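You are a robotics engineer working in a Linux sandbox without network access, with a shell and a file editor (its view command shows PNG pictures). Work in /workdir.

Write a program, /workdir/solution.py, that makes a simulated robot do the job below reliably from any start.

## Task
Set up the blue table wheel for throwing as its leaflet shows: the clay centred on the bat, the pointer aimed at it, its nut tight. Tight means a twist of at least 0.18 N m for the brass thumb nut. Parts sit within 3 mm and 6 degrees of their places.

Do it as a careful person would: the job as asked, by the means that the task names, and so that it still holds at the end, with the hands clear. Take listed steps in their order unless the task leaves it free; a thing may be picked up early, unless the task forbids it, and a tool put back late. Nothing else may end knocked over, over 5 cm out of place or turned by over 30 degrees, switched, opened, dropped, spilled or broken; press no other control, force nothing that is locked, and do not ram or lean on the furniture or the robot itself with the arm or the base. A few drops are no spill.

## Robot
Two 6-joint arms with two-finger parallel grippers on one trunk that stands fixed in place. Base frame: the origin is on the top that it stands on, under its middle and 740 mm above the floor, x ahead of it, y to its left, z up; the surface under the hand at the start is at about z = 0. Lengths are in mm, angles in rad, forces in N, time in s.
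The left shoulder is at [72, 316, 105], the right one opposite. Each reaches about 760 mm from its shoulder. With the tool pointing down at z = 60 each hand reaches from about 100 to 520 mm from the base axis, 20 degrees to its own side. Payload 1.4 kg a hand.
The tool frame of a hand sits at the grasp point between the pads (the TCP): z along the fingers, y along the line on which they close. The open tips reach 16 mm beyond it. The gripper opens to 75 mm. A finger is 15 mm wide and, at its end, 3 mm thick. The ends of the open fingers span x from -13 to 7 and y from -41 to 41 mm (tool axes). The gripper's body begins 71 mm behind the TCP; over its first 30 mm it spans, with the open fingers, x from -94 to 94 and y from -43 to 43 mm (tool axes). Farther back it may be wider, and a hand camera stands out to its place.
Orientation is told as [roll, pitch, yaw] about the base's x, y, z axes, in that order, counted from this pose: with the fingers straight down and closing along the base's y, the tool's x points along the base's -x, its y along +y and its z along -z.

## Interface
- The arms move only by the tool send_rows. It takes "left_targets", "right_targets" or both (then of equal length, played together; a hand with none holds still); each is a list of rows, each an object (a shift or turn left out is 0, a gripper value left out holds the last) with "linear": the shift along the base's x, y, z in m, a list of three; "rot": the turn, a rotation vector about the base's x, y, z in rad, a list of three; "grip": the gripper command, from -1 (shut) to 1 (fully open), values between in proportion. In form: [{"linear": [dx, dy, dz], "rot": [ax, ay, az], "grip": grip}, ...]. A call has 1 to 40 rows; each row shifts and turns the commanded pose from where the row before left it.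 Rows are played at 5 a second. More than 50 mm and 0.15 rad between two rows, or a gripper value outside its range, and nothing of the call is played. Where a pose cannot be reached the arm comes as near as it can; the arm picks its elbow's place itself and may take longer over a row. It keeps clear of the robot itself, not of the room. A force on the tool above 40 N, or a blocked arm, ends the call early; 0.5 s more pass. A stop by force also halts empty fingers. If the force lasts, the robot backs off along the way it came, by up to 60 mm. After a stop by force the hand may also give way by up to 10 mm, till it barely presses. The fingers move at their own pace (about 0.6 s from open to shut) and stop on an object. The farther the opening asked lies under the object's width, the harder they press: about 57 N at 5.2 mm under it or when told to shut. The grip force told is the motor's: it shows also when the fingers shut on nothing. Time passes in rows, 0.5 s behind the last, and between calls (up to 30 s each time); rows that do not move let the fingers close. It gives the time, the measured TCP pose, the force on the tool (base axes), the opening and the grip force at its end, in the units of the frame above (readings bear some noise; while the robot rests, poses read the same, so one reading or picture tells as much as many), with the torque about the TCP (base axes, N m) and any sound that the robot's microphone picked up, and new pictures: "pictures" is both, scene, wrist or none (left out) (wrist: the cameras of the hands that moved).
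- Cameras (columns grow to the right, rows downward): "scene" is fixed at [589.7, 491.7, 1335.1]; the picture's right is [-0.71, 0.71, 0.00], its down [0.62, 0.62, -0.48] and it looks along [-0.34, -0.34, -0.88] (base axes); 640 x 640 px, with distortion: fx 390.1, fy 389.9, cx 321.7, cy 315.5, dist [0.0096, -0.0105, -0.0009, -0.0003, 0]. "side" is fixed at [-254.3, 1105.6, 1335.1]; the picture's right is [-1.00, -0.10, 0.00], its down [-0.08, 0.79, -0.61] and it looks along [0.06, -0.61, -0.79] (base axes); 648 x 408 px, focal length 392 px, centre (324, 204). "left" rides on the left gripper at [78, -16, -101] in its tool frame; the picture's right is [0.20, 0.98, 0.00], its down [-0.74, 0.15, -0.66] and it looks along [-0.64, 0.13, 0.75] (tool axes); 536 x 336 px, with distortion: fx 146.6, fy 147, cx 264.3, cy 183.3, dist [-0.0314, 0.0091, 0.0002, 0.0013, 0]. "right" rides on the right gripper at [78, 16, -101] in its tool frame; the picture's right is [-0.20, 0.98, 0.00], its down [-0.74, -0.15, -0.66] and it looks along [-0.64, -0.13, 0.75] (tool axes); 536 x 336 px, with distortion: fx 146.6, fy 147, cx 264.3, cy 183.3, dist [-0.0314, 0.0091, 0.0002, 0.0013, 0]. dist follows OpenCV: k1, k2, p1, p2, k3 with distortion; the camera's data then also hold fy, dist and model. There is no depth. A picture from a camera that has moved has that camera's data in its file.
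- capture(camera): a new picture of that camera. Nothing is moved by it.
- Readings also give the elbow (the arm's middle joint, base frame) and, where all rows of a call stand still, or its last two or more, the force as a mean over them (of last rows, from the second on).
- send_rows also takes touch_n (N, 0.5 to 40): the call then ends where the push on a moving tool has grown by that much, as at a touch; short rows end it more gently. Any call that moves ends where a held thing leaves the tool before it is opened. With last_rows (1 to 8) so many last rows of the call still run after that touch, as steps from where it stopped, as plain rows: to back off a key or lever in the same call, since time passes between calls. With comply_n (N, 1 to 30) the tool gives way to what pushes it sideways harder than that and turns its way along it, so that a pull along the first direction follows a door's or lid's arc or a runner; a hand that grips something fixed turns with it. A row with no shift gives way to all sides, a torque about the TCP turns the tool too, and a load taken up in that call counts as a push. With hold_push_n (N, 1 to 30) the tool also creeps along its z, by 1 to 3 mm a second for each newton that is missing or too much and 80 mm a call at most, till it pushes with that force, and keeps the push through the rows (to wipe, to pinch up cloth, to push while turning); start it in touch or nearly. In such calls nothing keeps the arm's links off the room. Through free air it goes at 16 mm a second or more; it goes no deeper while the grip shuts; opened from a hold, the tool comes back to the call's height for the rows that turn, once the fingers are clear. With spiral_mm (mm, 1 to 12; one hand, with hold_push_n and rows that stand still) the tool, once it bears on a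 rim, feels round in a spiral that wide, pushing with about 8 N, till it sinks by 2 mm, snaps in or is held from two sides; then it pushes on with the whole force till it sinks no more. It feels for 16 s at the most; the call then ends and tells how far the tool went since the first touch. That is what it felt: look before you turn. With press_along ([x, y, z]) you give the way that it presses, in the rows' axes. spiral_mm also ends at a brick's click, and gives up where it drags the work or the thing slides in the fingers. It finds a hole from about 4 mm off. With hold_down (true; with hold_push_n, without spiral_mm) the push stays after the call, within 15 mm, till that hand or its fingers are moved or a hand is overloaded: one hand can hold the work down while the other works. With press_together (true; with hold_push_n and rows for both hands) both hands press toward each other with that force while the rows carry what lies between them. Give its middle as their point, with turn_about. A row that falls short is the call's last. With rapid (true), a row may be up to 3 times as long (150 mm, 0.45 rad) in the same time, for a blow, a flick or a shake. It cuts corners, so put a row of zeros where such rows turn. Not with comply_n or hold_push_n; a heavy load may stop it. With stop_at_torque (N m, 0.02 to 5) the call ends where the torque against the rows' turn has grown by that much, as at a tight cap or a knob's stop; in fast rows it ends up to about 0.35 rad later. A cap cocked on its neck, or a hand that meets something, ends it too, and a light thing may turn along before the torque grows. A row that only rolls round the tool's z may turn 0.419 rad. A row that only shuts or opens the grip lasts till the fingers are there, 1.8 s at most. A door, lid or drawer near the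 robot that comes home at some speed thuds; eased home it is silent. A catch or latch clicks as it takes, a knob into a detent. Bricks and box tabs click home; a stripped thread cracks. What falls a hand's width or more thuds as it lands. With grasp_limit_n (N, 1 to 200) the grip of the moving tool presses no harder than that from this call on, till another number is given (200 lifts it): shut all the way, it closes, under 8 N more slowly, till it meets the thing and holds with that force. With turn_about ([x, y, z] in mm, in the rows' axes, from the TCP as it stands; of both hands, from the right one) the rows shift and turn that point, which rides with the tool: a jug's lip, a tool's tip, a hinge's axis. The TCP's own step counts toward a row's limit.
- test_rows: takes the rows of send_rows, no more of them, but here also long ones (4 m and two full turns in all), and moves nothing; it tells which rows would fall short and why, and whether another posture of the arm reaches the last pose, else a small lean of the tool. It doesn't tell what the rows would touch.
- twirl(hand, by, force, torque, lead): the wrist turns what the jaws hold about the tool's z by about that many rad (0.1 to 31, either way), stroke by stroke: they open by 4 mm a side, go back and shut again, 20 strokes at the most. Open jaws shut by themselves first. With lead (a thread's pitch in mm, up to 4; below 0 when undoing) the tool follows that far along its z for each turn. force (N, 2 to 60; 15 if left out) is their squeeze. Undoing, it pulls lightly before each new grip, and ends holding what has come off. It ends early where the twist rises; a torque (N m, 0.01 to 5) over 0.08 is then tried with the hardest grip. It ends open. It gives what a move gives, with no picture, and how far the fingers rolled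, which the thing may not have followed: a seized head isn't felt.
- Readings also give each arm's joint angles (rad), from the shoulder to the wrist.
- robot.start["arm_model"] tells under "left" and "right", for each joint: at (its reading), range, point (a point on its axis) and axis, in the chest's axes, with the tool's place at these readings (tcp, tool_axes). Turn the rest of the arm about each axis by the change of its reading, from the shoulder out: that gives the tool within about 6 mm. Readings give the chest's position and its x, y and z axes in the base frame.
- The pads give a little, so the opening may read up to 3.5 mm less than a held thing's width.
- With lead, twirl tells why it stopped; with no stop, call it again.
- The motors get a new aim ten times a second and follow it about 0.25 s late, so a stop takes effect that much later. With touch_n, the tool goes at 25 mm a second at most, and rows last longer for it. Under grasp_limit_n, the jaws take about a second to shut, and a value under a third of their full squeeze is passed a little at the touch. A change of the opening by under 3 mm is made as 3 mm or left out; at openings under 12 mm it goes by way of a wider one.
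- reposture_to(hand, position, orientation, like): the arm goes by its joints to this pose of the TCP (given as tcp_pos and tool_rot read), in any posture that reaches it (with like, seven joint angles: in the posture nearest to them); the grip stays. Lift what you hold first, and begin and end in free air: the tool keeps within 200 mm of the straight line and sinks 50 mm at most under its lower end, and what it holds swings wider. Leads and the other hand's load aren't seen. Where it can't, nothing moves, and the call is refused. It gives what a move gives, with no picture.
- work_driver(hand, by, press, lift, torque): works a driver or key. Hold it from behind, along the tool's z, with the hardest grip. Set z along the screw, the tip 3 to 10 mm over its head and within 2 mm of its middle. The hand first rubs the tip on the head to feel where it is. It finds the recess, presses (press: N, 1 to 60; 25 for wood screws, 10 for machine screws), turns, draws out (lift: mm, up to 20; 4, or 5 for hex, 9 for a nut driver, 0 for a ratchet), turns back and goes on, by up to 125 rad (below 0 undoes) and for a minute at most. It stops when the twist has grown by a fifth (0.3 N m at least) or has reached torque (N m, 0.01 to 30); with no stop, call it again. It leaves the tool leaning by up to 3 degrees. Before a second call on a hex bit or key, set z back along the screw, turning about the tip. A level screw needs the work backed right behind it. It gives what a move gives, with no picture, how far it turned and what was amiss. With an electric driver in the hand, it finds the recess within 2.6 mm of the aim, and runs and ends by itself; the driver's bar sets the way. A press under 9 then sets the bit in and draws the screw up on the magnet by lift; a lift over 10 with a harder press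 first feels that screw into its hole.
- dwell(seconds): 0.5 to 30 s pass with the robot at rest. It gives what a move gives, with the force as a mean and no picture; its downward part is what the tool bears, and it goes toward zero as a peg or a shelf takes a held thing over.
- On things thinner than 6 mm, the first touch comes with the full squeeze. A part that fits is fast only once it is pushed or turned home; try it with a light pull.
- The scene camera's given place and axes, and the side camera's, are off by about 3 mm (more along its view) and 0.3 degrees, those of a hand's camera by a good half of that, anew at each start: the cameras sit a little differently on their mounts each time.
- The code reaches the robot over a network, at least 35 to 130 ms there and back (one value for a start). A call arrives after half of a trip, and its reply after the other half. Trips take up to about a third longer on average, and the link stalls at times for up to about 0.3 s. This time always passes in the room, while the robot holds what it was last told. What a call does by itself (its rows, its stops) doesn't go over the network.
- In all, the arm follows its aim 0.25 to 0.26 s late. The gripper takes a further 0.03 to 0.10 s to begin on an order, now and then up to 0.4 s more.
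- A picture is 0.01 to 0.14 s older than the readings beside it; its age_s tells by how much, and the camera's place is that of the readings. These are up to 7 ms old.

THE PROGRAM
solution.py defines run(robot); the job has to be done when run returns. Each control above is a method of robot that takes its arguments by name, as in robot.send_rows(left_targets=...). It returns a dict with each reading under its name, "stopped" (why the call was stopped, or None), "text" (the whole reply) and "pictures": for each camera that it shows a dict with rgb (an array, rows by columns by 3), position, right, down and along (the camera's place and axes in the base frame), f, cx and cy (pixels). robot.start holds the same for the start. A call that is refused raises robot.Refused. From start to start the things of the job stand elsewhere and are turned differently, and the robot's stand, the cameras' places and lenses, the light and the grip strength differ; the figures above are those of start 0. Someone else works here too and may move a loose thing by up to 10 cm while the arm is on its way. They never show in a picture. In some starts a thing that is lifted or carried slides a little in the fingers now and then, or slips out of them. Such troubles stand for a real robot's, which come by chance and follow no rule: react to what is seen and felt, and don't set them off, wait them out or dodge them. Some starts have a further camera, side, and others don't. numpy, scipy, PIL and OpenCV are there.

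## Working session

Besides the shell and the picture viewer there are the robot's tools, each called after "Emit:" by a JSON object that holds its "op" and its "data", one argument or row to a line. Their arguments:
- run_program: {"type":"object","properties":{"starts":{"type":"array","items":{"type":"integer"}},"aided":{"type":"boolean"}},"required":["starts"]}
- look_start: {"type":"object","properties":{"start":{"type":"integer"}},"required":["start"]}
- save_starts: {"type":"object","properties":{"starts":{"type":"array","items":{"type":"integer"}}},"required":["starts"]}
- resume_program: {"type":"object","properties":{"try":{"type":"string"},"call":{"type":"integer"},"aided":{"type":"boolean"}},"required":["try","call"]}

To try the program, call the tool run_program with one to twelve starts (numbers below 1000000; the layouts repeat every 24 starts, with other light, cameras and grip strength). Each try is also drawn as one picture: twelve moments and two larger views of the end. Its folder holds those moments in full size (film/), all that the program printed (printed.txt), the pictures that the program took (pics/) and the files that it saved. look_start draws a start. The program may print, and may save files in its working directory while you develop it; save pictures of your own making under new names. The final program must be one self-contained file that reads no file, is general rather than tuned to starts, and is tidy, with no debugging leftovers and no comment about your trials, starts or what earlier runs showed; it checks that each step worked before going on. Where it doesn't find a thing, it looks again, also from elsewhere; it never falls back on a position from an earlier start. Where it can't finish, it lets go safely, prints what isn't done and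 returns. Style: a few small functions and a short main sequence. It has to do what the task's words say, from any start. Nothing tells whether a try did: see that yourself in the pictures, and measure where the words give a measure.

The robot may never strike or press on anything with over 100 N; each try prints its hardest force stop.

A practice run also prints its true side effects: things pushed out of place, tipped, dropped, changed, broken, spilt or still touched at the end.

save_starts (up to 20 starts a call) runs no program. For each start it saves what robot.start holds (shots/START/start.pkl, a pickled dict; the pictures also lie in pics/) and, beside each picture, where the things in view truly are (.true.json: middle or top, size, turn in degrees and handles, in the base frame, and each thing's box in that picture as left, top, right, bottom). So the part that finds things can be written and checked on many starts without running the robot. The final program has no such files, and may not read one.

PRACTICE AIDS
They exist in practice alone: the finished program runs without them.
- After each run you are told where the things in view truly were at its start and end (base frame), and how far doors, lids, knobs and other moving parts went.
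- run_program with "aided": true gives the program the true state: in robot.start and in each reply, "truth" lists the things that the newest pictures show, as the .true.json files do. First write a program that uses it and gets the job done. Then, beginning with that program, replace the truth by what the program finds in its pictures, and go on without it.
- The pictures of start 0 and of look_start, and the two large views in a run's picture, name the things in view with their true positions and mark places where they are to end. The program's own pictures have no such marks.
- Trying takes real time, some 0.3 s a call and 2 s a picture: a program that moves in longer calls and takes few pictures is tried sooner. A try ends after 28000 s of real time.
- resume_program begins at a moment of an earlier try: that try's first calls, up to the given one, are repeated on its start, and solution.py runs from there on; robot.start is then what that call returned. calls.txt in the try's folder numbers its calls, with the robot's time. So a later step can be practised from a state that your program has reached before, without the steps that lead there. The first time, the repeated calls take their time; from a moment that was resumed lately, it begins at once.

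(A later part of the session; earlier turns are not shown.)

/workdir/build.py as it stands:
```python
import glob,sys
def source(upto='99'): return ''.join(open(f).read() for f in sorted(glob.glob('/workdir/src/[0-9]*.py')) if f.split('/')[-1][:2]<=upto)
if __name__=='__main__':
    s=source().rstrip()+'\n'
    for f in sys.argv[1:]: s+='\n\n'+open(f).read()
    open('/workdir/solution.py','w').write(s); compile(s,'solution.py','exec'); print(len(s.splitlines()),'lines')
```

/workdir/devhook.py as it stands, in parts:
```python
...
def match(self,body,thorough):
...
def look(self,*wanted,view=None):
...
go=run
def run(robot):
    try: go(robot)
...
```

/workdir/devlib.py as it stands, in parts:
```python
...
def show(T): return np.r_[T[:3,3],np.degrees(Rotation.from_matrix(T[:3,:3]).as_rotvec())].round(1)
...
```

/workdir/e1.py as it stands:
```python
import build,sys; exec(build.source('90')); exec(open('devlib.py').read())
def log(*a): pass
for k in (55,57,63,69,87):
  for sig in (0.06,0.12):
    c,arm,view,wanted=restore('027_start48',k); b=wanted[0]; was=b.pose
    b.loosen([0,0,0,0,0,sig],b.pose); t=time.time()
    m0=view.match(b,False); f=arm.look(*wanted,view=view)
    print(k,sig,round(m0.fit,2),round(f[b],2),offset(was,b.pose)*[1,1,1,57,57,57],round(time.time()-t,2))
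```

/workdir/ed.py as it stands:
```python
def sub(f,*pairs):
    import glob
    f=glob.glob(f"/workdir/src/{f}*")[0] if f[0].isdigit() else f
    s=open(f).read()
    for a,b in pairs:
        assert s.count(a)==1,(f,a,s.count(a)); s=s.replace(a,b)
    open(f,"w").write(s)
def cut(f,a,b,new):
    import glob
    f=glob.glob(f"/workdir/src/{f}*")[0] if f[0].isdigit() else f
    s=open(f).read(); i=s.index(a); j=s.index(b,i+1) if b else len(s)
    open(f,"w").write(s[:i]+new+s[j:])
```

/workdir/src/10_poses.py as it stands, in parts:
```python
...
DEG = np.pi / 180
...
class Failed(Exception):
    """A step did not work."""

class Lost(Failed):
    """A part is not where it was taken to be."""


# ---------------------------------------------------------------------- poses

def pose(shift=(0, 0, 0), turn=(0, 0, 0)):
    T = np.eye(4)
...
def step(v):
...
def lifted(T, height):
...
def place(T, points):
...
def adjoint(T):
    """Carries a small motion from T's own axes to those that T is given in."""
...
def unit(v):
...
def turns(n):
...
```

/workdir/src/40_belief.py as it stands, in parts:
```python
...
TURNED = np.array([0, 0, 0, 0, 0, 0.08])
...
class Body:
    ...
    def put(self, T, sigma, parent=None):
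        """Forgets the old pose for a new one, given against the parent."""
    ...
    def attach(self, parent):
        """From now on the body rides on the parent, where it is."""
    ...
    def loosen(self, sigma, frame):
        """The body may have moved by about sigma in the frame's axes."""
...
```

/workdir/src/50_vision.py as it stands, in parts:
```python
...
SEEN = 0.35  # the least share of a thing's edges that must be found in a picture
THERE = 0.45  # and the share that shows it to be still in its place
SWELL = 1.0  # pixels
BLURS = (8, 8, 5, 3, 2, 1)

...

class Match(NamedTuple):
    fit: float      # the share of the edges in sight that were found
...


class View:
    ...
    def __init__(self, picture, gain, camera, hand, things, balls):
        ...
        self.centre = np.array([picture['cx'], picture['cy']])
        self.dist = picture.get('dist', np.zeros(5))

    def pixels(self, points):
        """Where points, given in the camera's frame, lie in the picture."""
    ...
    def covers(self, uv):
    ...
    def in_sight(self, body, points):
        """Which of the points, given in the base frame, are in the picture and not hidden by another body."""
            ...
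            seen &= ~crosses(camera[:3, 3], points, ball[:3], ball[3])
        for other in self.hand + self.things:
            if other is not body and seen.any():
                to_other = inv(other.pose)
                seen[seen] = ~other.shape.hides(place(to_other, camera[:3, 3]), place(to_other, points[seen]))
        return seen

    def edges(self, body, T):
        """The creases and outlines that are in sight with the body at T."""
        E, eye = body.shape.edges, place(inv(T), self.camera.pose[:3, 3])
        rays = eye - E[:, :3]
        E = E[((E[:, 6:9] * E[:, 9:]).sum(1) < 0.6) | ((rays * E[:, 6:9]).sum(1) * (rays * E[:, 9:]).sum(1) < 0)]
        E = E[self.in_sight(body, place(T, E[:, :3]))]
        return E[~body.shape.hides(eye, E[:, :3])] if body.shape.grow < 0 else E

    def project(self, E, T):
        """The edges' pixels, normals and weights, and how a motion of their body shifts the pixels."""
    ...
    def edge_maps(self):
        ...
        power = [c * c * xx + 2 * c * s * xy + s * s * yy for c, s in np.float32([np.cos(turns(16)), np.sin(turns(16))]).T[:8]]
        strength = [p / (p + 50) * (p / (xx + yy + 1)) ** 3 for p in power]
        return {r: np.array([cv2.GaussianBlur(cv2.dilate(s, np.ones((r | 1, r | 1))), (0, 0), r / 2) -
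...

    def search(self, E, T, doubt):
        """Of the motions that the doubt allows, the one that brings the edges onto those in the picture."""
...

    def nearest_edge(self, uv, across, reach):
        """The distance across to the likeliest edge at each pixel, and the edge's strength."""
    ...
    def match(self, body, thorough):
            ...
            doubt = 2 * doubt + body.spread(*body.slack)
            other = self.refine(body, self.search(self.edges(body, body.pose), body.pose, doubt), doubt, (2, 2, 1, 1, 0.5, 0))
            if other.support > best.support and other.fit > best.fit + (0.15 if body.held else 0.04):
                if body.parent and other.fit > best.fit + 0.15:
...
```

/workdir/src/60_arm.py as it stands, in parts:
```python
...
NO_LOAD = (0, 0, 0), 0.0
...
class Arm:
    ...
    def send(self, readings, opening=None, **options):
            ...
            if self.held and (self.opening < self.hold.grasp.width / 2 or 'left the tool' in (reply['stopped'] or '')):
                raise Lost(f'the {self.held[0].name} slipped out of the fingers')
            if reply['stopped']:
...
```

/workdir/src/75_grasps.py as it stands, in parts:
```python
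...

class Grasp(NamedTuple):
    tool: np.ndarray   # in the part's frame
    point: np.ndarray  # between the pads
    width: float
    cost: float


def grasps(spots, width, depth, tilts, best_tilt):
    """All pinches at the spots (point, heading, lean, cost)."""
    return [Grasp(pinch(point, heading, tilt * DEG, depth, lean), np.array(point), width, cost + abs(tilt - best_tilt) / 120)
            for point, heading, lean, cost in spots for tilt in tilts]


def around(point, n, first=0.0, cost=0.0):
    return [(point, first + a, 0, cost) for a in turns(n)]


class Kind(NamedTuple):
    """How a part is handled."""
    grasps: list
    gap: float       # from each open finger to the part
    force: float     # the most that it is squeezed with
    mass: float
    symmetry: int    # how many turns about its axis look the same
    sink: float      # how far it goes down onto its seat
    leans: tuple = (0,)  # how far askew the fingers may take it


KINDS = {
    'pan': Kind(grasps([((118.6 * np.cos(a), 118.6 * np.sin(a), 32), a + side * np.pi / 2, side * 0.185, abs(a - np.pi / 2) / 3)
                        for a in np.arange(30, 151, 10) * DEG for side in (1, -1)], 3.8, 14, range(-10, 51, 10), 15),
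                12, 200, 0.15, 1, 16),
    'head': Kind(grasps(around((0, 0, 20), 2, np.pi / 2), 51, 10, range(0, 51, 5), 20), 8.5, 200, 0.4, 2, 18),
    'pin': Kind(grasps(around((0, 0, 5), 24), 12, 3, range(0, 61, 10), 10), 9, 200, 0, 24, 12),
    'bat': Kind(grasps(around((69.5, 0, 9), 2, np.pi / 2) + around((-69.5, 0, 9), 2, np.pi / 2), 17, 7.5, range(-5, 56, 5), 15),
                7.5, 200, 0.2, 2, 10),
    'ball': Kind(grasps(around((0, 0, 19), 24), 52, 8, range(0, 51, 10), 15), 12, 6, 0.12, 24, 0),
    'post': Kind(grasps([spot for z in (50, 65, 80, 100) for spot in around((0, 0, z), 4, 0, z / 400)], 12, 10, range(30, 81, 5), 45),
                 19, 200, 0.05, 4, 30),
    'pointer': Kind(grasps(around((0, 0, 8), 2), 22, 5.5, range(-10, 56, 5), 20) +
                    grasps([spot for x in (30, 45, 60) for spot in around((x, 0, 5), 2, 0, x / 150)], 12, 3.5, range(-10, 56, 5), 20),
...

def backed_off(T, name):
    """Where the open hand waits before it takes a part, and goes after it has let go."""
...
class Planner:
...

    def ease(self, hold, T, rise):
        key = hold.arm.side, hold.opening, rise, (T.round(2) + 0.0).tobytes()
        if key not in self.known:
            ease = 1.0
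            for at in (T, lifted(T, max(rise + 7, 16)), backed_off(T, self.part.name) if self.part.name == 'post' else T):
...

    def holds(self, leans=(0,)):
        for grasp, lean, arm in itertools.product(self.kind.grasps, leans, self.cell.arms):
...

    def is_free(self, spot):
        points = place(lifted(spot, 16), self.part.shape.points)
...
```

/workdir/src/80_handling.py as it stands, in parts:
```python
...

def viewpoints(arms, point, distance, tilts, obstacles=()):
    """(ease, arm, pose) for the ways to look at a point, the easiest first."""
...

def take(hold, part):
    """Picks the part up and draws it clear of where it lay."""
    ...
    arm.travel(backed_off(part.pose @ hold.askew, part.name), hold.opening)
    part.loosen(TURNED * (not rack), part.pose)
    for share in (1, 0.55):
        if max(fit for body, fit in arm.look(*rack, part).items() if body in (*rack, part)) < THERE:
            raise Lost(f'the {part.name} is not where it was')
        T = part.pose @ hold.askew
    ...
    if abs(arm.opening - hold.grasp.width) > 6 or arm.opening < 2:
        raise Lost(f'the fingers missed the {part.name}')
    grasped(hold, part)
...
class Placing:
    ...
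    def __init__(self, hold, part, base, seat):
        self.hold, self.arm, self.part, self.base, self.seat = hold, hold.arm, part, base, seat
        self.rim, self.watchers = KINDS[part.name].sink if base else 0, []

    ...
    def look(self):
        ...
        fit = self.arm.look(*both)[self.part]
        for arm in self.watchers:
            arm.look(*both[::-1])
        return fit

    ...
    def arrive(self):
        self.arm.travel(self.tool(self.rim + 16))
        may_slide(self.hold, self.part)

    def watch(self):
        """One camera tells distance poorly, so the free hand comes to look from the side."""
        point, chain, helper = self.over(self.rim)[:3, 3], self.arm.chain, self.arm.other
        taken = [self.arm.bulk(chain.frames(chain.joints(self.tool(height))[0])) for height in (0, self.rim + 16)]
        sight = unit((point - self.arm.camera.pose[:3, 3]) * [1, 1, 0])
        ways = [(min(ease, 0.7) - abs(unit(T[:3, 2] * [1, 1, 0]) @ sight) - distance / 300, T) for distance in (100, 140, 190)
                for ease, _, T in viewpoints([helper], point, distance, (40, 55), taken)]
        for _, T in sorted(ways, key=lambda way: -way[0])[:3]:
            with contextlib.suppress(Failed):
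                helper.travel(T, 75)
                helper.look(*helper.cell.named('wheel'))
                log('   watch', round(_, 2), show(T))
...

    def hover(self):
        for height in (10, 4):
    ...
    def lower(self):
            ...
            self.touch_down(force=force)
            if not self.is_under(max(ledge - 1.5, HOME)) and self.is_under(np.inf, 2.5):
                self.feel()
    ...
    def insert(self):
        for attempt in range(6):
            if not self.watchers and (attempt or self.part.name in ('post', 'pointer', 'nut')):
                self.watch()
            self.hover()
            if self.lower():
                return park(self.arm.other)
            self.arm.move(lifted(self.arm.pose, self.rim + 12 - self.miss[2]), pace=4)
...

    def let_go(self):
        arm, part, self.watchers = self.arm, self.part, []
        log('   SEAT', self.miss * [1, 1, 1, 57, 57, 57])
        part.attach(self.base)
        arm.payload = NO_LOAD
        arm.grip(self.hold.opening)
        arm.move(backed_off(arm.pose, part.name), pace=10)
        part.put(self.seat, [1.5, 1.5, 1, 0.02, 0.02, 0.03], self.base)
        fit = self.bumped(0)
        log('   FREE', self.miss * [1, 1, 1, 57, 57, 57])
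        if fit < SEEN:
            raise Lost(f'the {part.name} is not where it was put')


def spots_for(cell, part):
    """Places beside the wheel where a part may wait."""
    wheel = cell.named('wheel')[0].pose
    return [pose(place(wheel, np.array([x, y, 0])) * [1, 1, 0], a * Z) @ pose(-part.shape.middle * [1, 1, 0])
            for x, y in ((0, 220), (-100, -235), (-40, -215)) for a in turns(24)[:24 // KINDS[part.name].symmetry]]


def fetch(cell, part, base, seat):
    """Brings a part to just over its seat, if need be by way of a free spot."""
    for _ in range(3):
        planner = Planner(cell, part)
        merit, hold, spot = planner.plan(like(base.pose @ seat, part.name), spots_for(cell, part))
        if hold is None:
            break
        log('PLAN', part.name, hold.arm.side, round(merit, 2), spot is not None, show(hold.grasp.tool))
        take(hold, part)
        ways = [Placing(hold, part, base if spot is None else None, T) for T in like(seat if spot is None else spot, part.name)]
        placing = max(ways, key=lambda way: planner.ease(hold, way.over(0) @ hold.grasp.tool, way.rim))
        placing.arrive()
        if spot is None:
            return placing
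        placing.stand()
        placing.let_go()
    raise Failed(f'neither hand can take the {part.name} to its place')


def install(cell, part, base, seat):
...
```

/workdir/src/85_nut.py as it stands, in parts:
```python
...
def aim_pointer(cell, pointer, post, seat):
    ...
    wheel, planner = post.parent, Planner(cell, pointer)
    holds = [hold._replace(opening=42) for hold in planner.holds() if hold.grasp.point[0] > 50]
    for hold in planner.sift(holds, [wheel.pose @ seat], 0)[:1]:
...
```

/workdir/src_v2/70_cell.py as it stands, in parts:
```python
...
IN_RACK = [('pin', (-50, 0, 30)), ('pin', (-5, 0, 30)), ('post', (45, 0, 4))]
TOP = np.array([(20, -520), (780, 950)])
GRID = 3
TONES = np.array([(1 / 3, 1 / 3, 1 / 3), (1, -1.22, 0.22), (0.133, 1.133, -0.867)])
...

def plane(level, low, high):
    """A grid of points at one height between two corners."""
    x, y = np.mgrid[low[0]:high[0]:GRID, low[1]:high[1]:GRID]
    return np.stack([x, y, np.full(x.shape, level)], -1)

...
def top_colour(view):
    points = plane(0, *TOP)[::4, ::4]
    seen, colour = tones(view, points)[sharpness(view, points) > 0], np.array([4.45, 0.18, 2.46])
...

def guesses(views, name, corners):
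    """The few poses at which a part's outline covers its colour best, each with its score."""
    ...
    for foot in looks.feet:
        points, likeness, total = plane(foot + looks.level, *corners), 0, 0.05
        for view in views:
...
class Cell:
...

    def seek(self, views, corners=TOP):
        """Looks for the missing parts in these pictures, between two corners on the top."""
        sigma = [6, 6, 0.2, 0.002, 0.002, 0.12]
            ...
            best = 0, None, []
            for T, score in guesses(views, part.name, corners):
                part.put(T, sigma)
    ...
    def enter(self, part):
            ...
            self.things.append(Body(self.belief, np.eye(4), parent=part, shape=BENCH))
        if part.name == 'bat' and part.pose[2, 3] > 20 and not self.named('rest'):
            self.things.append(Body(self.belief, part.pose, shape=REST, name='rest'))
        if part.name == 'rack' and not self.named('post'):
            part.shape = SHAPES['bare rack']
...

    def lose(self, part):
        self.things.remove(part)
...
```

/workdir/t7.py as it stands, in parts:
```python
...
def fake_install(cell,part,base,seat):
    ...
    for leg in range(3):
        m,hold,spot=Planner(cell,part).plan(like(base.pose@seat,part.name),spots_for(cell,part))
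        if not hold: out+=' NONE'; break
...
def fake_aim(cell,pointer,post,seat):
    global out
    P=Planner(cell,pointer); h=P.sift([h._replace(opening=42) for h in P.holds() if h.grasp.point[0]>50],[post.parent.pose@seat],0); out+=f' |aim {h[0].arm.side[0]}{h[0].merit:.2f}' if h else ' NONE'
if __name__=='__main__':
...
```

View /workdir/v/l.png

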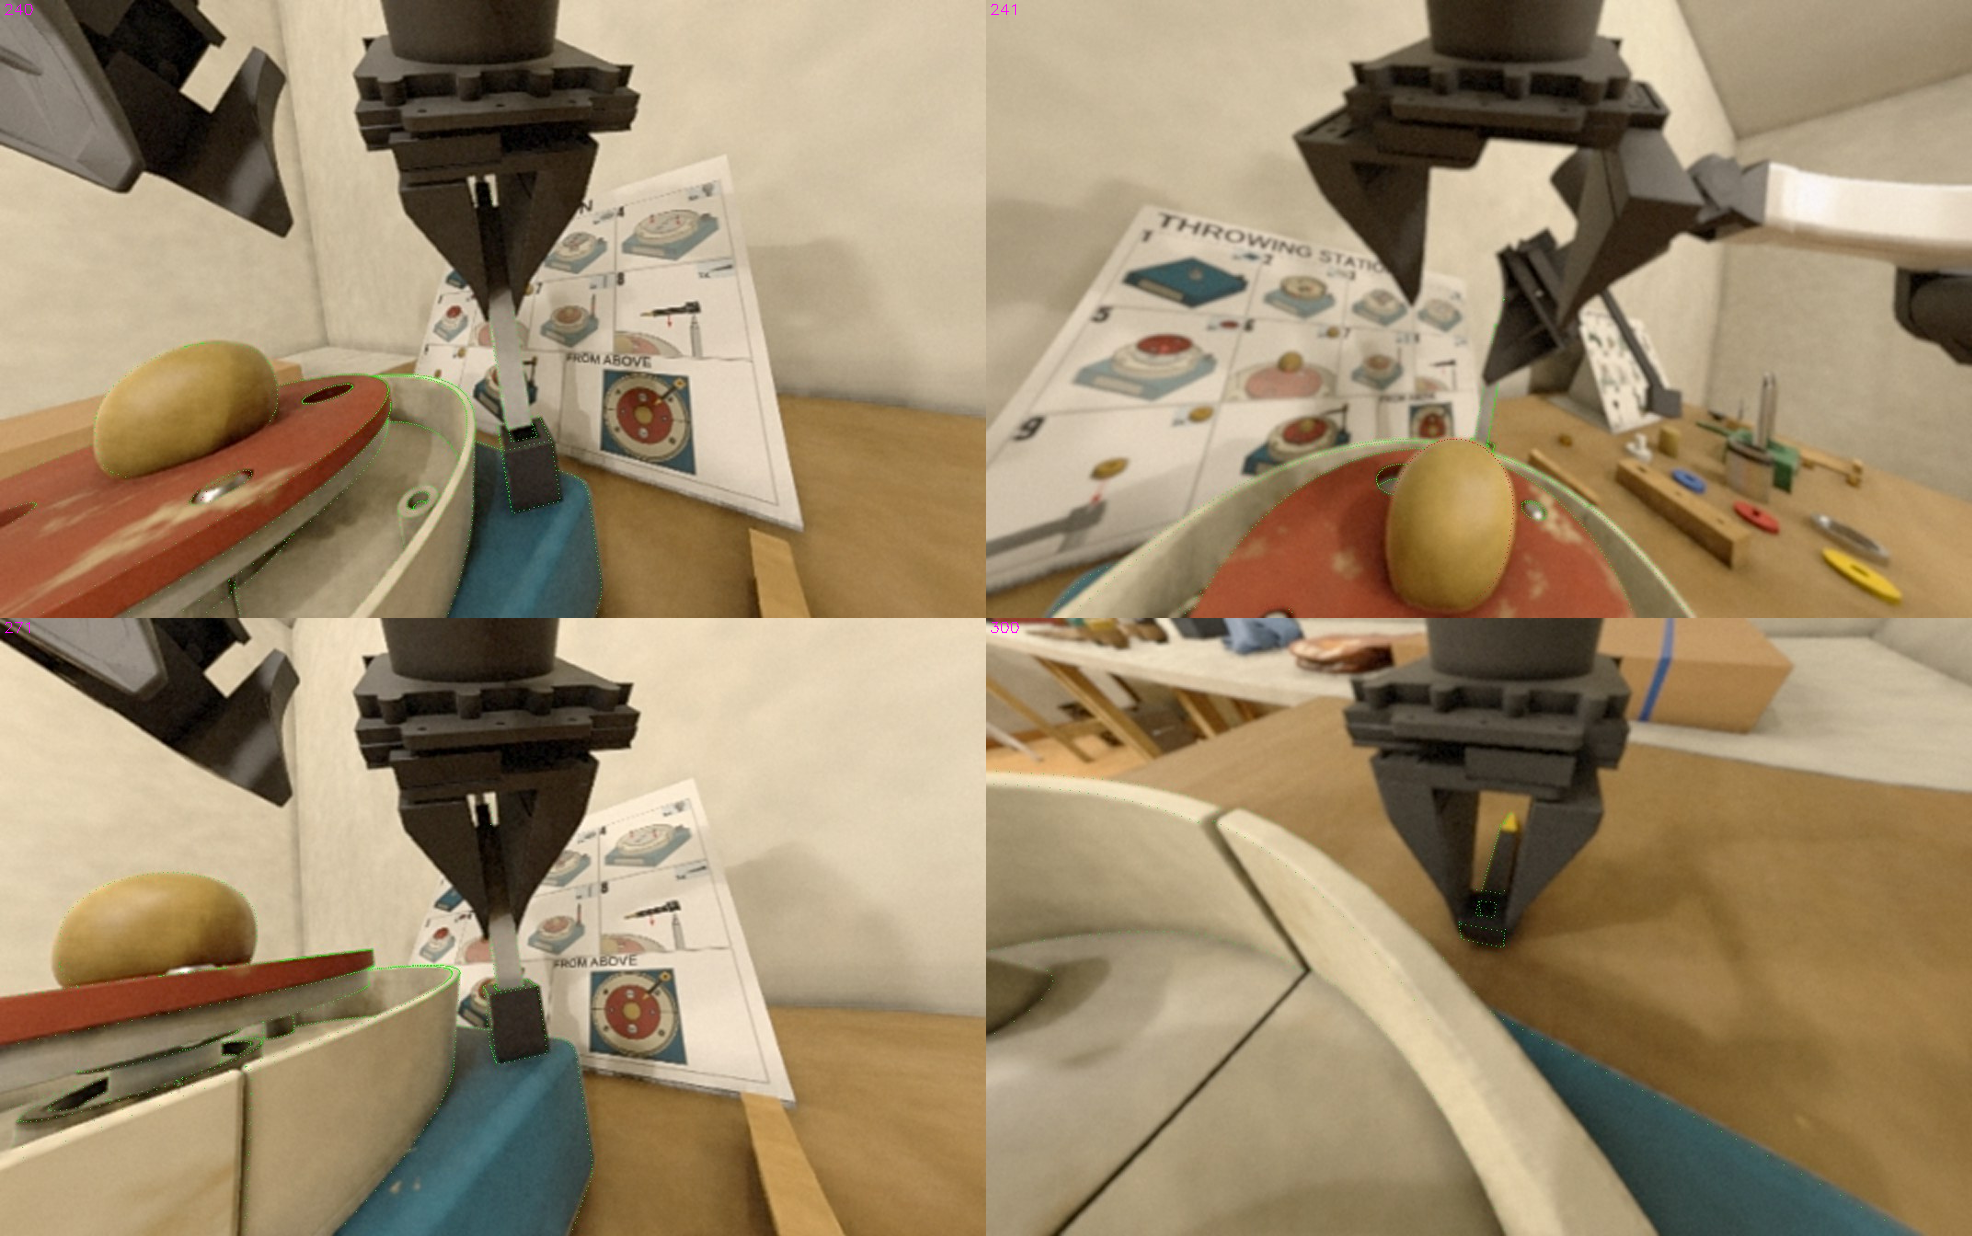

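```bash
cd /workdir && cat > /tmp/p.py <<'EOF'
from ed import *
sub('10',('''class Lost(Failed):
    """A part is not where it was taken to be."""
''','''class Lost(Failed):
    """A thing is not where it was taken to be."""

    def __init__(self, thing, how):
        super().__init__(f'the {thing.name} {how}')
        self.thing = thing
'''))
# ---- vision
sub('50',("BLURS = (8, 8, 5, 3, 2, 1)","BLURS = (8, 8, 5, 3, 2, 2, 1)"),
('''class Match(NamedTuple):''','''def unhidden(eye, points, bodies):
    """Which of the points none of the bodies hides from the eye."""
    seen = np.ones(len(points), bool)
    for body in bodies:
        to_body = inv(body.pose)
        seen[seen] = ~body.shape.hides(place(to_body, eye), place(to_body, points[seen]))
    return seen


def search(sights, T, moves, doubt, blurs=BLURS):
    """Breeds from some motions of a body at T the one that brings its edges onto those in the pictures."""
    chance, firm = np.random.default_rng(0), inv(doubt)
    sights = [(view, E[::len(E) // 120 + 1]) for view, E in sights if len(E)]
    stiffness = sum(view.stiffness(E, T) for view, E in sights) / len(sights)
    for r in blurs:
        score = sum(view.nearness(E, T, moves, r) for view, E in sights) / len(sights) - 0.003 * (moves @ firm * moves).sum(1)
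        best = moves[np.argsort(-score)[:60]]
        spread = np.linalg.cholesky(inv(4 * firm + stiffness / (0.3 * r) ** 2))
        moves = np.vstack([best, np.repeat(best, 14, 0) + chance.normal(size=(840, 6)) @ spread.T])
    return score.max(), best[0]


class Match(NamedTuple):'''),
('''        self.dist = picture.get('dist', np.zeros(5))
''','''        self.dist = [float(k) for k in picture.get('dist', np.zeros(5))]
        self.unexplained = np.ones(self.image.shape[:2], np.float32)
'''),
('''        for other in self.hand + self.things:
            if other is not body and seen.any():
                to_other = inv(other.pose)
                seen[seen] = ~other.shape.hides(place(to_other, camera[:3, 3]), place(to_other, points[seen]))
        return seen

    def edges(self, body, T):
        """The creases and outlines that are in sight with the body at T."""
''','''        seen[seen] = unhidden(camera[:3, 3], points[seen], [other for other in self.hand + self.things if other is not body])
        return seen

    def edges(self, body, T, alone=False):
        """The creases and outlines that are in sight with the body at T."""
'''),
("        E = E[self.in_sight(body, place(T, E[:, :3]))]\n","        E = E if alone else E[self.in_sight(body, place(T, E[:, :3]))]\n"),
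("strength = [p / (p + 50) *","strength = [self.unexplained * p / (p + 50) *"),
("            other = self.refine(body, self.search(self.edges(body, body.pose), body.pose, doubt), doubt, (2, 2, 1, 1, 0.5, 0))\n",
'''            moves = np.random.default_rng(0).normal(size=(2000, 6)) @ np.linalg.cholesky(doubt).T
            _, move = search([(self, self.edges(body, body.pose))], body.pose, moves, doubt)
            other = self.refine(body, move, doubt, (2, 2, 1, 1, 0.5, 0))
'''))
cut('50','    def search(self, E, T, doubt):','    def nearest_edge','''    def blank_known(self):
        """Keeps the edges of the known things out of the edge maps."""
        for body in self.things:
            u, v = self.project(self.edges(body, body.pose), body.pose)[0].round().astype(int).T
            self.unexplained[v, u] = 0
        self.unexplained = cv2.erode(self.unexplained, np.ones((4, 4)))

    def stiffness(self, E, T):
        """The mean square by which a motion of the body shifts its edges across themselves."""
        _, across, weight, J = self.project(E, T)
        J = np.einsum('ni,nij->nj', across, J)
        return J.T * weight @ J / weight.sum()

    def nearness(self, E, T, moves, blur):
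        """For each motion of the body: how near its edges come to like ones in the picture."""
        weight, T = self.project(E, T)[2], inv(self.camera.pose) @ T
        turned = np.float32(Rotation.from_rotvec(-moves[:, 3:]).as_matrix() @ T[:3, :3].T)
        Q = np.float32(E[:, :3]) @ turned + np.float32(place(T, moves[:, None, :3]))
        uv = self.pixels(Q)
        along = self.pixels(Q + np.float32(E[:, 3:6]) @ turned) - uv
        way = np.int32(np.arctan2(along[..., 1], along[..., 0]) * 8 / np.pi + 12.5) % 8
        u, v = [np.int32(uv[..., k] + 0.5).clip(0, self.size[k] - 1) for k in (0, 1)]
        return (self.edge_maps[blur][way, v, u] * self.covers(uv)) @ weight / weight.sum()

''')
sub('60',("raise Lost(f'the {self.held[0].name} slipped out of the fingers')","raise Lost(self.held[0], 'slipped out of the fingers')"))
# ---- cell
sub('70',('def guesses(views, name, corners):','def guesses(views, name):'),('plane(foot + looks.level, *corners)','plane(foot + looks.level)'),
('''def plane(level, low, high):
    """A grid of points at one height between two corners."""
    x, y = np.mgrid[low[0]:high[0]:GRID, low[1]:high[1]:GRID]
''','''def plane(level):
    """A grid of points at one height over the top."""
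    x, y = np.mgrid[20:780:GRID, -520:950:GRID]
'''),("TOP = np.array([(20, -520), (780, 950)])\n",""),("plane(0, *TOP)","plane(0)"),
('''    def seek(self, views, corners=TOP):
        """Looks for the missing parts in these pictures, between two corners on the top."""''','''    def seek(self, views):
        """Looks for the missing parts in these pictures."""'''),("guesses(views, part.name, corners)","guesses(views, part.name)"),
(" and not self.named('rest')",""),(" and not self.named('post')",""))
cut('70','    def lose(self',None,'''    def ground(self, points):
        """The height of what is known to lie under each of these points of the top."""
        height = np.zeros(len(points))
        for rise in 2.0 ** np.arange(7, -2, -1):
            height += rise * ~unhidden(1e5 * Z, points + np.outer(height + rise, Z), self.things)
        return height

    def hunt(self, part, lies, views, point, reach):
        """The likeliest poses for a part that lies about a point in one of several ways, level or not."""
        chance, size, found = np.random.default_rng(0), part.shape.radius, []
        tilt = 0.25 if size > 50 else 0.03
        spots = chance.normal(size=(30000, 3)) * [reach, reach, 0]
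        spots[:, 2] = self.ground(point + spots + chance.normal(size=spots.shape) * [size / 3, size / 3, 0])
        for lie, heading in itertools.product(lies, turns(12)):
            level = pose(point, heading * Z) @ pose(-place(lie, part.shape.middle) * [1, 1, 0])
            T, A = level @ lie, adjoint(inv(lie))
            shifts = spots[chance.integers(len(spots), size=min(150 * reach, 9000))] @ level[:3, :3]
            leans = chance.normal(size=(len(shifts), 3)) * [tilt * size, tilt, tilt] * chance.integers(2, size=(len(shifts), 1))
            moves = np.c_[shifts + leans[:, :1] * Z, leans[:, 1:], chance.uniform(-0.27, 0.27, len(shifts))] @ A.T
            doubt = A * np.square([2 * reach, 2 * reach, 150, tilt, tilt, 0.3]) @ A.T
            score, move = search([(view, view.edges(part, T, alone=True)) for view in views], T, moves, doubt,
                                 [r for r in BLURS[:-1] if r < max(4, size / 5)])
            found.append((score, T @ step(move)))
        return sorted(found, key=lambda f: -f[0])


''')
# ---- grasps
cut('75','class Grasp(NamedTuple)','def backed_off','''class Grasp(NamedTuple):
    tool: np.ndarray   # in the part's frame
    point: np.ndarray  # between the pads
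    width: float
    cost: float
    lie: np.ndarray    # how the part rests when it is taken so


# The ways in which a part may rest on a level face.
UPRIGHT = np.eye(4)
ROD_SIDE, PIN_OVER = pose(6 * Z, np.pi / 2 * Y), pose(10 * Z, np.pi * Y)
NUT_SIDE, NUT_OVER = pose(13.2 * Z, np.pi / 2 * Y), pose(14.2 * Z, np.pi * Y)
POINTER_END, POINTER_OVER = pose(11 * Z, -np.pi / 2 * Y), pose(14.8 * Z, np.pi * X)
POINTER_SIDES = [pose(11 * Z, side * np.pi / 2 * X) for side in (1, -1)]
STEEP = range(-40, 56, 5)


def grasps(spots, width, depth, tilts, best_tilt, lie=UPRIGHT):
    """All pinches at the spots (point, heading, lean, cost) of a part that rests so."""
    return [Grasp(inv(lie) @ pinch(place(lie, np.array(point)), heading, tilt * DEG, depth, lean), np.array(point),
                  width, cost + abs(tilt - best_tilt) / 120, lie) for point, heading, lean, cost in spots for tilt in tilts]


def around(point, n, first=0.0, cost=0.0):
    return [(point, first + a, 0, cost) for a in turns(n)]


class Kind(NamedTuple):
    """How a part is handled."""
    grasps: list
    gap: float       # from each open finger to the part
    force: float     # the most that it is squeezed with
    mass: float
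    symmetry: int    # how many turns about its axis look the same
    sink: float      # how far it goes down onto its seat
    waits: tuple = (UPRIGHT,)  # how it may be put down between two grasps
    leans: tuple = (0,)        # how far askew the fingers may take it


KINDS = {
    'pan': Kind(grasps([((118.6 * np.cos(a), 118.6 * np.sin(a), 32), a + side * np.pi / 2, side * 0.185, abs(a - np.pi / 2) / 3)
                        for a in np.arange(30, 151, 10) * DEG for side in (1, -1)], 3.8, 14, range(-10, 51, 10), 15),
                12, 200, 0.15, 1, 16),
    'head': Kind(grasps(around((0, 0, 20), 2, np.pi / 2), 51, 10, range(0, 51, 5), 20), 8.5, 200, 0.4, 2, 18),
    'pin': Kind(grasps(around((0, 0, 5), 24), 12, 3, range(0, 61, 10), 10) +
                grasps(around((0, 0, 8), 2), 12, 4, STEEP, -20, ROD_SIDE) +
                grasps(around((0, 0, 3), 24), 12, 4.5, STEEP, 45, PIN_OVER), 9, 200, 0, 24, 12, (ROD_SIDE,)),
    'bat': Kind(grasps(around((69.5, 0, 9), 2, np.pi / 2) + around((-69.5, 0, 9), 2, np.pi / 2), 17, 7.5, range(-5, 56, 5), 15),
                7.5, 200, 0.2, 2, 10),
    'ball': Kind(grasps(around((0, 0, 19), 24), 52, 8, range(0, 51, 10), 15), 12, 6, 0.12, 24, 0),
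    'post': Kind(grasps([spot for z in (50, 65, 80, 100) for spot in around((0, 0, z), 4, 0, z / 400)], 12, 10, range(30, 81, 5), 45) +
                 grasps([spot for z in (60, 80, 100) for spot in around((0, 0, z), 2, 0, z / 400)], 12, 4, STEEP, -20, ROD_SIDE),
                 19, 200, 0.05, 4, 30, (ROD_SIDE,)),
    'pointer': Kind(grasps(around((0, 0, 8), 2), 22, 5.5, range(-10, 56, 5), 20) +
                    grasps([spot for x in (30, 45, 60) for spot in around((x, 0, 5), 2, 0, x / 150)], 12, 3.5, range(-10, 56, 5), 20) +
                    grasps(around((40, 0, 5), 2), 12, 4, range(-60, -24, 5), -40, POINTER_END) +
                    grasps(around((45, 0, 5), 2), 12, 4, STEEP, 0, POINTER_OVER) +
                    [g for lie in POINTER_SIDES for g in grasps(around((45, 0, 5), 2), 9, 4, STEEP, 0, lie)],
                    8, 200, 0.02, 1, 26, (UPRIGHT, POINTER_END), (0, 0.1, -0.1, 0.2, -0.2)),
    'nut': Kind(grasps(around((0, 0, 8.5), 24), 26.4, 4.5, range(10, 56, 5), 25) +
                grasps(around((0, 0, 9.5), 2), 26.4, 4.5, STEEP, -30, NUT_SIDE) +
                grasps(around((0, 0, 8), 24), 26.4, 3.5, STEEP, 45, NUT_OVER), 10, 200, 0.05, 24, 4.5, (UPRIGHT, NUT_SIDE)),
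}


def lies_of(name):
    return list({id(grasp.lie): grasp.lie for grasp in KINDS[name].grasps}.values()) if name in KINDS else [UPRIGHT]


def rests_so(part, lie):
    return (part.pose @ inv(lie))[2, 2] > 0.7


''')
cut('75','    def holds(self','    def is_free','''    def holds(self, lie, leans=(0,)):
        for grasp, lean, arm in itertools.product(self.kind.grasps, leans if lie is UPRIGHT else (0,), self.cell.arms):
            if grasp.lie is lie:
                askew = pose(grasp.point + abs(lean) * grasp.width / 2 * Z, lean * X) @ pose(-grasp.point) @ grasp.tool
                yield Hold(1 - grasp.cost - 2 * abs(lean), arm, grasp, grasp.width + 2 * self.kind.gap, askew)

    def plan(self, seats):
        """(merit, hold, spot): the next hold, and where to put the part down if it can't go to a seat in one."""
        now = max(lies_of(self.part.name), key=lambda lie: (self.part.pose @ inv(lie))[2, 2])
        first = self.sift(self.holds(now, self.kind.leans), [self.part.pose], self.kind.sink, taking=True)
        best = max([(hold.merit, hold, None) for hold in self.sift(first, seats, self.kind.sink)[:1]] + [(-9, None, None)],
                   key=lambda way: way[0])
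        for lie in self.kind.waits:
            if best[0] < 0.3 and first and (lie is UPRIGHT or now is not UPRIGHT):
                last = self.sift(self.holds(lie), seats, self.kind.sink)[:12]
                for spot in self.spots(lie):
                    onward = self.sift(last, [spot], 0)
                    hither = onward and onward[0].merit - 0.35 > best[0] and self.sift(
                        first[:30] if lie is now else first, like(spot, self.part.name), 0)
                    if hither and min(hither[0].merit, onward[0].merit) - 0.35 > best[0]:
                        best = min(hither[0].merit, onward[0].merit) - 0.35, hither[0], spot
        return best

    def spots(self, lie):
        """Free places beside the wheel where the part may wait."""
        wheel, centred = self.cell.named('wheel')[0].pose, pose(-place(lie, self.part.shape.middle) * [1, 1, 0]) @ lie
        headings = turns(24)[:24 // self.kind.symmetry] if lie is UPRIGHT else turns(12)
        return filter(self.is_free, [pose(place(wheel, np.array([x, y, 0])) * [1, 1, 0], a * Z) @ centred
                                     for x, y in ((0, 220), (-100, -235), (-40, -215)) for a in headings])

''')
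sub('75',('''    def ease(self, hold, T, rise):
''','''    def ease(self, hold, T, rise):
        if T[2, 2] > 0 or abs(T[2, 1]) > 0.7:
            return -1.0
'''),('''def rests_so(part, lie):
    return (part.pose @ inv(lie))[2, 2] > 0.7


''',''))
sub('85',("planner.holds() if","planner.holds(UPRIGHT) if"))
# ---- handling
cut('80','def viewpoints','def take','''def visit(cell, arms, points, distances, worth, obstacles=()):
    """Takes a hand to where its camera sees these points well; gives the arm, or None if there is no such place."""
    solids, ways = cell.solids() + list(obstacles), []
    for arm, distance, heading, tilt in itertools.product(arms, distances, turns(24), (5, 25, 40, 55, 70, 85)):
        T = tool(points.mean(0), heading, tilt * DEG) @ pose((-40, 0, -distance))
        ease, eye = arm.ease(T, 75, solids), (T @ arm.camera.local)[:3, 3]
        if ease > 0.2:
            seen = unhidden(eye, points, [thing for thing in cell.things if not thing.held]).mean()
            ways.append((min(ease, 0.7) + 2 * seen - distance / 300 + worth(eye), arm, T))
    for _, arm, T in sorted(ways, key=lambda way: -way[0])[:12:3]:
        with contextlib.suppress(Failed):
            if not arm.other.held:
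                park(arm.other)
            arm.travel(T, 75)
            log('   watch', arm.side, round(_, 2), show(T))
            return arm


def ring(point, radius):
    return point + rod(radius, 0, 0, sides=8)


def look_round(cell, point, radius, distance, views, count):
    """Adds pictures of a place, each taken from another side."""
    points = ring(point, radius)
    points[:, 2] = cell.ground(points).clip(0, 130) + 8
    for _ in range(count):
        sights = [unit(view.camera.pose[:3, 3] - points.mean(0)) for view in views]
        arm = visit(cell, cell.arms, points, [distance], lambda eye: min(
            [3 * norm(unit(eye - points.mean(0)) - sight) for sight in sights] + [2]) + unit(eye - points.mean(0))[2])
        if arm:
            views.append(arm.view())
            arm.look(view=views[-1])
            views[-1].blank_known()


def best_pose(cell, part, views, point, reach):
    """Puts the part at the pose about a point that the pictures bear out best; gives the share of its edges that fits."""
    def fit(T):
        part.put(T, [2, 2, 2, 0.03, 0.03, 0.05])
        matches = [view.match(part, True) for view in views]
        return sum(match.support for match in matches) / sum(match.support / (match.fit + 0.01) + 1 for match in matches)
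    return fit(max([T for _, T in cell.hunt(part, lies_of(part.name), views, point, reach)[:8]], key=fit))


def find_again(cell, part):
    """Looks for a thing round the place where it was last, then farther off, and makes sure of it from near."""
    last = place(part.pose, part.shape.middle) * [1, 1, 0]
    away = [thing for thing in cell.things if part in (thing, thing.parent)]
    cell.things[:] = [thing for thing in cell.things if thing not in away]
    for shift, reach in [(0, 50), (0, 110), (180 * Y, 90), (-180 * Y, 90), (-180 * X, 90), (180 * X, 90)]:
        views = []
        look_round(cell, last + shift, reach, 100 + 1.5 * reach, views, 3)
        if views and best_pose(cell, part, views, last + shift, reach) > SEEN:
            point = place(part.pose, part.shape.middle) * [1, 1, 0]
            look_round(cell, point, part.shape.radius / 2, 50 + part.shape.radius, views, 2)
            if best_pose(cell, part, views, point, 8) > THERE:
                for view in views[::-1]:
                    view.observe(part, True)
                cell.things += away
                return
    raise Failed(f'the {part.name} is lost')


''')
sub('80',("part.loosen(TURNED * (not rack), part.pose)","part.loosen(TURNED * (not rack), pose(part.pose[:3, 3]))"),
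("raise Lost(f'the {part.name} is not where it was')","raise Lost((*rack, part)[0], 'is not where it was')"),
("        raise Lost(f'the fingers missed the {part.name}')","        release(hold, part)\n        raise Lost(part, 'was missed by the fingers')"),
("def take(hold, part):",'''def release(hold, part):
    hold.arm.payload = NO_LOAD
    hold.arm.grip(hold.opening)
    hold.arm.move(backed_off(hold.arm.pose, part.name), pace=10)


def take(hold, part):'''))
cut('80','    def watch(self)','    def hover','''    def watch(self):
        """One camera tells distance poorly, so the free hand comes to look from the side."""
        point, chain, cell = self.over(self.rim + 3)[:3, 3], self.arm.chain, self.arm.cell
        taken = [self.arm.bulk(chain.frames(chain.joints(self.tool(height))[0])) for height in (0, self.rim + 16)]
        sight = unit((point - self.arm.camera.pose[:3, 3]) * [1, 1, 0])
        self.watcher = visit(cell, [self.arm.other], ring(point, 8), (100, 140, 190),
                             lambda eye: -abs(unit((point - eye) * [1, 1, 0]) @ sight), taken)
        if self.watcher:
            self.watcher.look(*cell.named('wheel'))

''')
sub('80',("self.rim, self.watchers = KINDS[part.name].sink if base else 0, []","self.rim, self.watcher = KINDS[part.name].sink if base else 0, None"),
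("""        for arm in self.watchers:
            arm.look(*both[::-1])
""","""        if self.watcher:
            self.watcher.look(*both[::-1])
"""),("self.is_under(np.inf, 2.5)","self.is_under(np.inf, 2)"),
("""            if not self.watchers and (attempt or self.part.name in ('post', 'pointer', 'nut')):
""","""            if attempt and not self.watcher:
"""),("return park(self.arm.other)","return"),
("""        may_slide(self.hold, self.part)

    def watch""","""        may_slide(self.hold, self.part)
        if self.base and self.part.name in ('ball', 'post', 'pointer', 'nut'):
            self.watch()

    def watch"""))
cut('80','    def let_go(self)',None,'''    def let_go(self):
        part = self.part
        log('   SEAT', self.miss * [1, 1, 1, 57, 57, 57])
        part.attach(self.base)
        release(self.hold, part)
        part.put(self.seat, [0.7, 0.7, 0.3, 0.02, 0.02, 0.03] if self.rim else [1.5, 1.5, 0.5, 0.02, 0.02, 0.03], self.base)
        fit = self.bumped(0)
        log('   FREE', self.miss * [1, 1, 1, 57, 57, 57])
        if fit < SEEN:
            raise Lost(part, 'is not where it was put')


def carry(planner, hold, base, seats):
    """Brings the held part to over that one of the seats at which the arm is most at ease."""
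    ways = [Placing(hold, planner.part, base, T) for seat in seats for T in like(seat, planner.part.name)]
    placing = max(ways, key=lambda way: planner.ease(hold, way.over(0) @ hold.grasp.tool, way.rim))
    placing.arrive()
    return placing


def set_down(planner, hold, spots):
    placing = carry(planner, hold, None, spots)
    placing.stand()
    placing.let_go()


def fetch(cell, part, base, seat):
    """Brings a part to just over its seat, if need be by way of a free spot."""
    for _ in range(4):
        planner = Planner(cell, part)
        merit, hold, spot = planner.plan(like(base.pose @ seat, part.name))
        if hold is None:
            break
        log('PLAN', part.name, hold.arm.side, round(merit, 2), spot is not None, show(hold.grasp.tool))
        take(hold, part)
        if spot is None:
            return carry(planner, hold, base, [seat])
        set_down(planner, hold, [spot])
    raise Failed(f'neither hand can take the {part.name} to its place')


def install(cell, part, base, seat):
    """Puts a part on its seat and sees that it sits there."""
    for _ in range(8):
        try:
            placing = fetch(cell, part, base, seat)
            if placing.rim:
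                placing.insert()
            else:
                placing.stand()
            placing.let_go()
            if placing.is_under(HOME + 0.7, 5 if placing.rim else 1.6):
                return
            log('NOTE off its seat')
        except Lost as lost:
            log('NOTE', lost)
            if part.held:
                hold = part.parent.hold
                part.attach(None)
                release(hold, part)
            find_again(cell, lost.thing)
    raise Failed(f'the {part.name} does not stay in its place')


''')
cut('90','def run(robot)',None,'''def stand_back(cell):
    """Puts down what is still held and takes both hands clear."""
    for arm in sorted(cell.arms, key=lambda arm: (bool(arm.held), -arm.pose[2, 3])):
        for part in arm.held:
            planner, low = Planner(cell, part), part.shape.points[:, 2].min()
            with contextlib.suppress(Failed, cell.robot.Refused):
                set_down(planner, arm.hold, [lifted(spot, -low) for spot in planner.spots(UPRIGHT)] or [part.pose])
        with contextlib.suppress(Failed, cell.robot.Refused):
            for part in arm.held:
                part.attach(None)
                arm.move(lifted(arm.pose, -part.pose[2, 3]), pace=4, touch_n=5)
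                release(arm.hold, part)
            park(arm)


def run(robot):
    cell, steps = Cell(robot), {'all of it': None}
    try:
        wake(cell)
        survey(cell)
        steps = leaflet(cell)
        for name in list(steps):
            log('STEP', name)
            steps[name]()
            del steps[name]
    except (Failed, robot.Refused) as trouble:
        log('FAILED', trouble)
        print(f'Stopped: {trouble}. Not done: {", ".join(steps)}.')
    stand_back(cell)
''')
sub('t7.py',(",spots_for(cell,part))",")"),("P.holds()","P.holds(UPRIGHT)"))
EOF
python /tmp/p.py && python build.py devhook.py && python e1.py && python t7.py 0 2 39 2>&1 | tail
```

```text
1711 lines
55 0.06 0.74 0.87 [ 0.93 -0.65  0.05 -0.01  0.01 -8.11] 0.25
55 0.12 0.74 0.88 [ 1.04 -0.68  0.05 -0.01  0.01 -8.11] 0.25
57 0.06 0.74 0.88 [ 3.74 -1.02  0.04 -0.01  0.   -8.2 ] 0.24
57 0.12 0.74 0.89 [ 3.61 -1.05  0.04 -0.01  0.   -8.22] 0.25
63 0.06 0.72 0.88 [ 4.67  0.8   0.04 -0.01  0.   -8.33] 0.25
63 0.12 0.73 0.88 [ 4.72  0.77  0.04 -0.01  0.   -8.36] 0.25
69 0.06 0.75 0.91 [ 1.   -0.13  1.41  0.21  0.21 -7.3 ] 0.43
69 0.12 0.75 0.91 [ 1.06  0.03  1.04  0.36 -0.07 -7.19] 0.42
87 0.06 0.74 0.92 [-0.2   0.29  1.34 -0.21  0.38 -7.62] 0.41
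87 0.12 0.74 0.92 [-0.19  0.31  1.3  -0.21  0.36 -7.63] 0.41
2 wy130 |pan l0.84 |pan l0.73 |head l1.00 |pin r0.67 |pin r0.83 |bat r0.88 |ball l0.79 |post r0.84 |poin l0.63 |nut r0.83 |l t50 95 |aim l0.52
Traceback (most recent call last):
  File "/workdir/t7.py", line 30, in <module>
    cell=world(n); out=f'{n} wy{cell.named("wheel")[0].pose[1,3]:.0f}'
  File "/workdir/t7.py", line 6, in world
    class R: start=pickle.load(open(f'shots/{n}/start.pkl','rb'))
  File "/workdir/t7.py", line 6, in R
    class R: start=pickle.load(open(f'shots/{n}/start.pkl','rb'))
                               ~~~~^^^^^^^^^^^^^^^^^^^^^^^^^^^^^
FileNotFoundError: [Errno 2] No such file or directory: 'shots/39/start.pkl'
```

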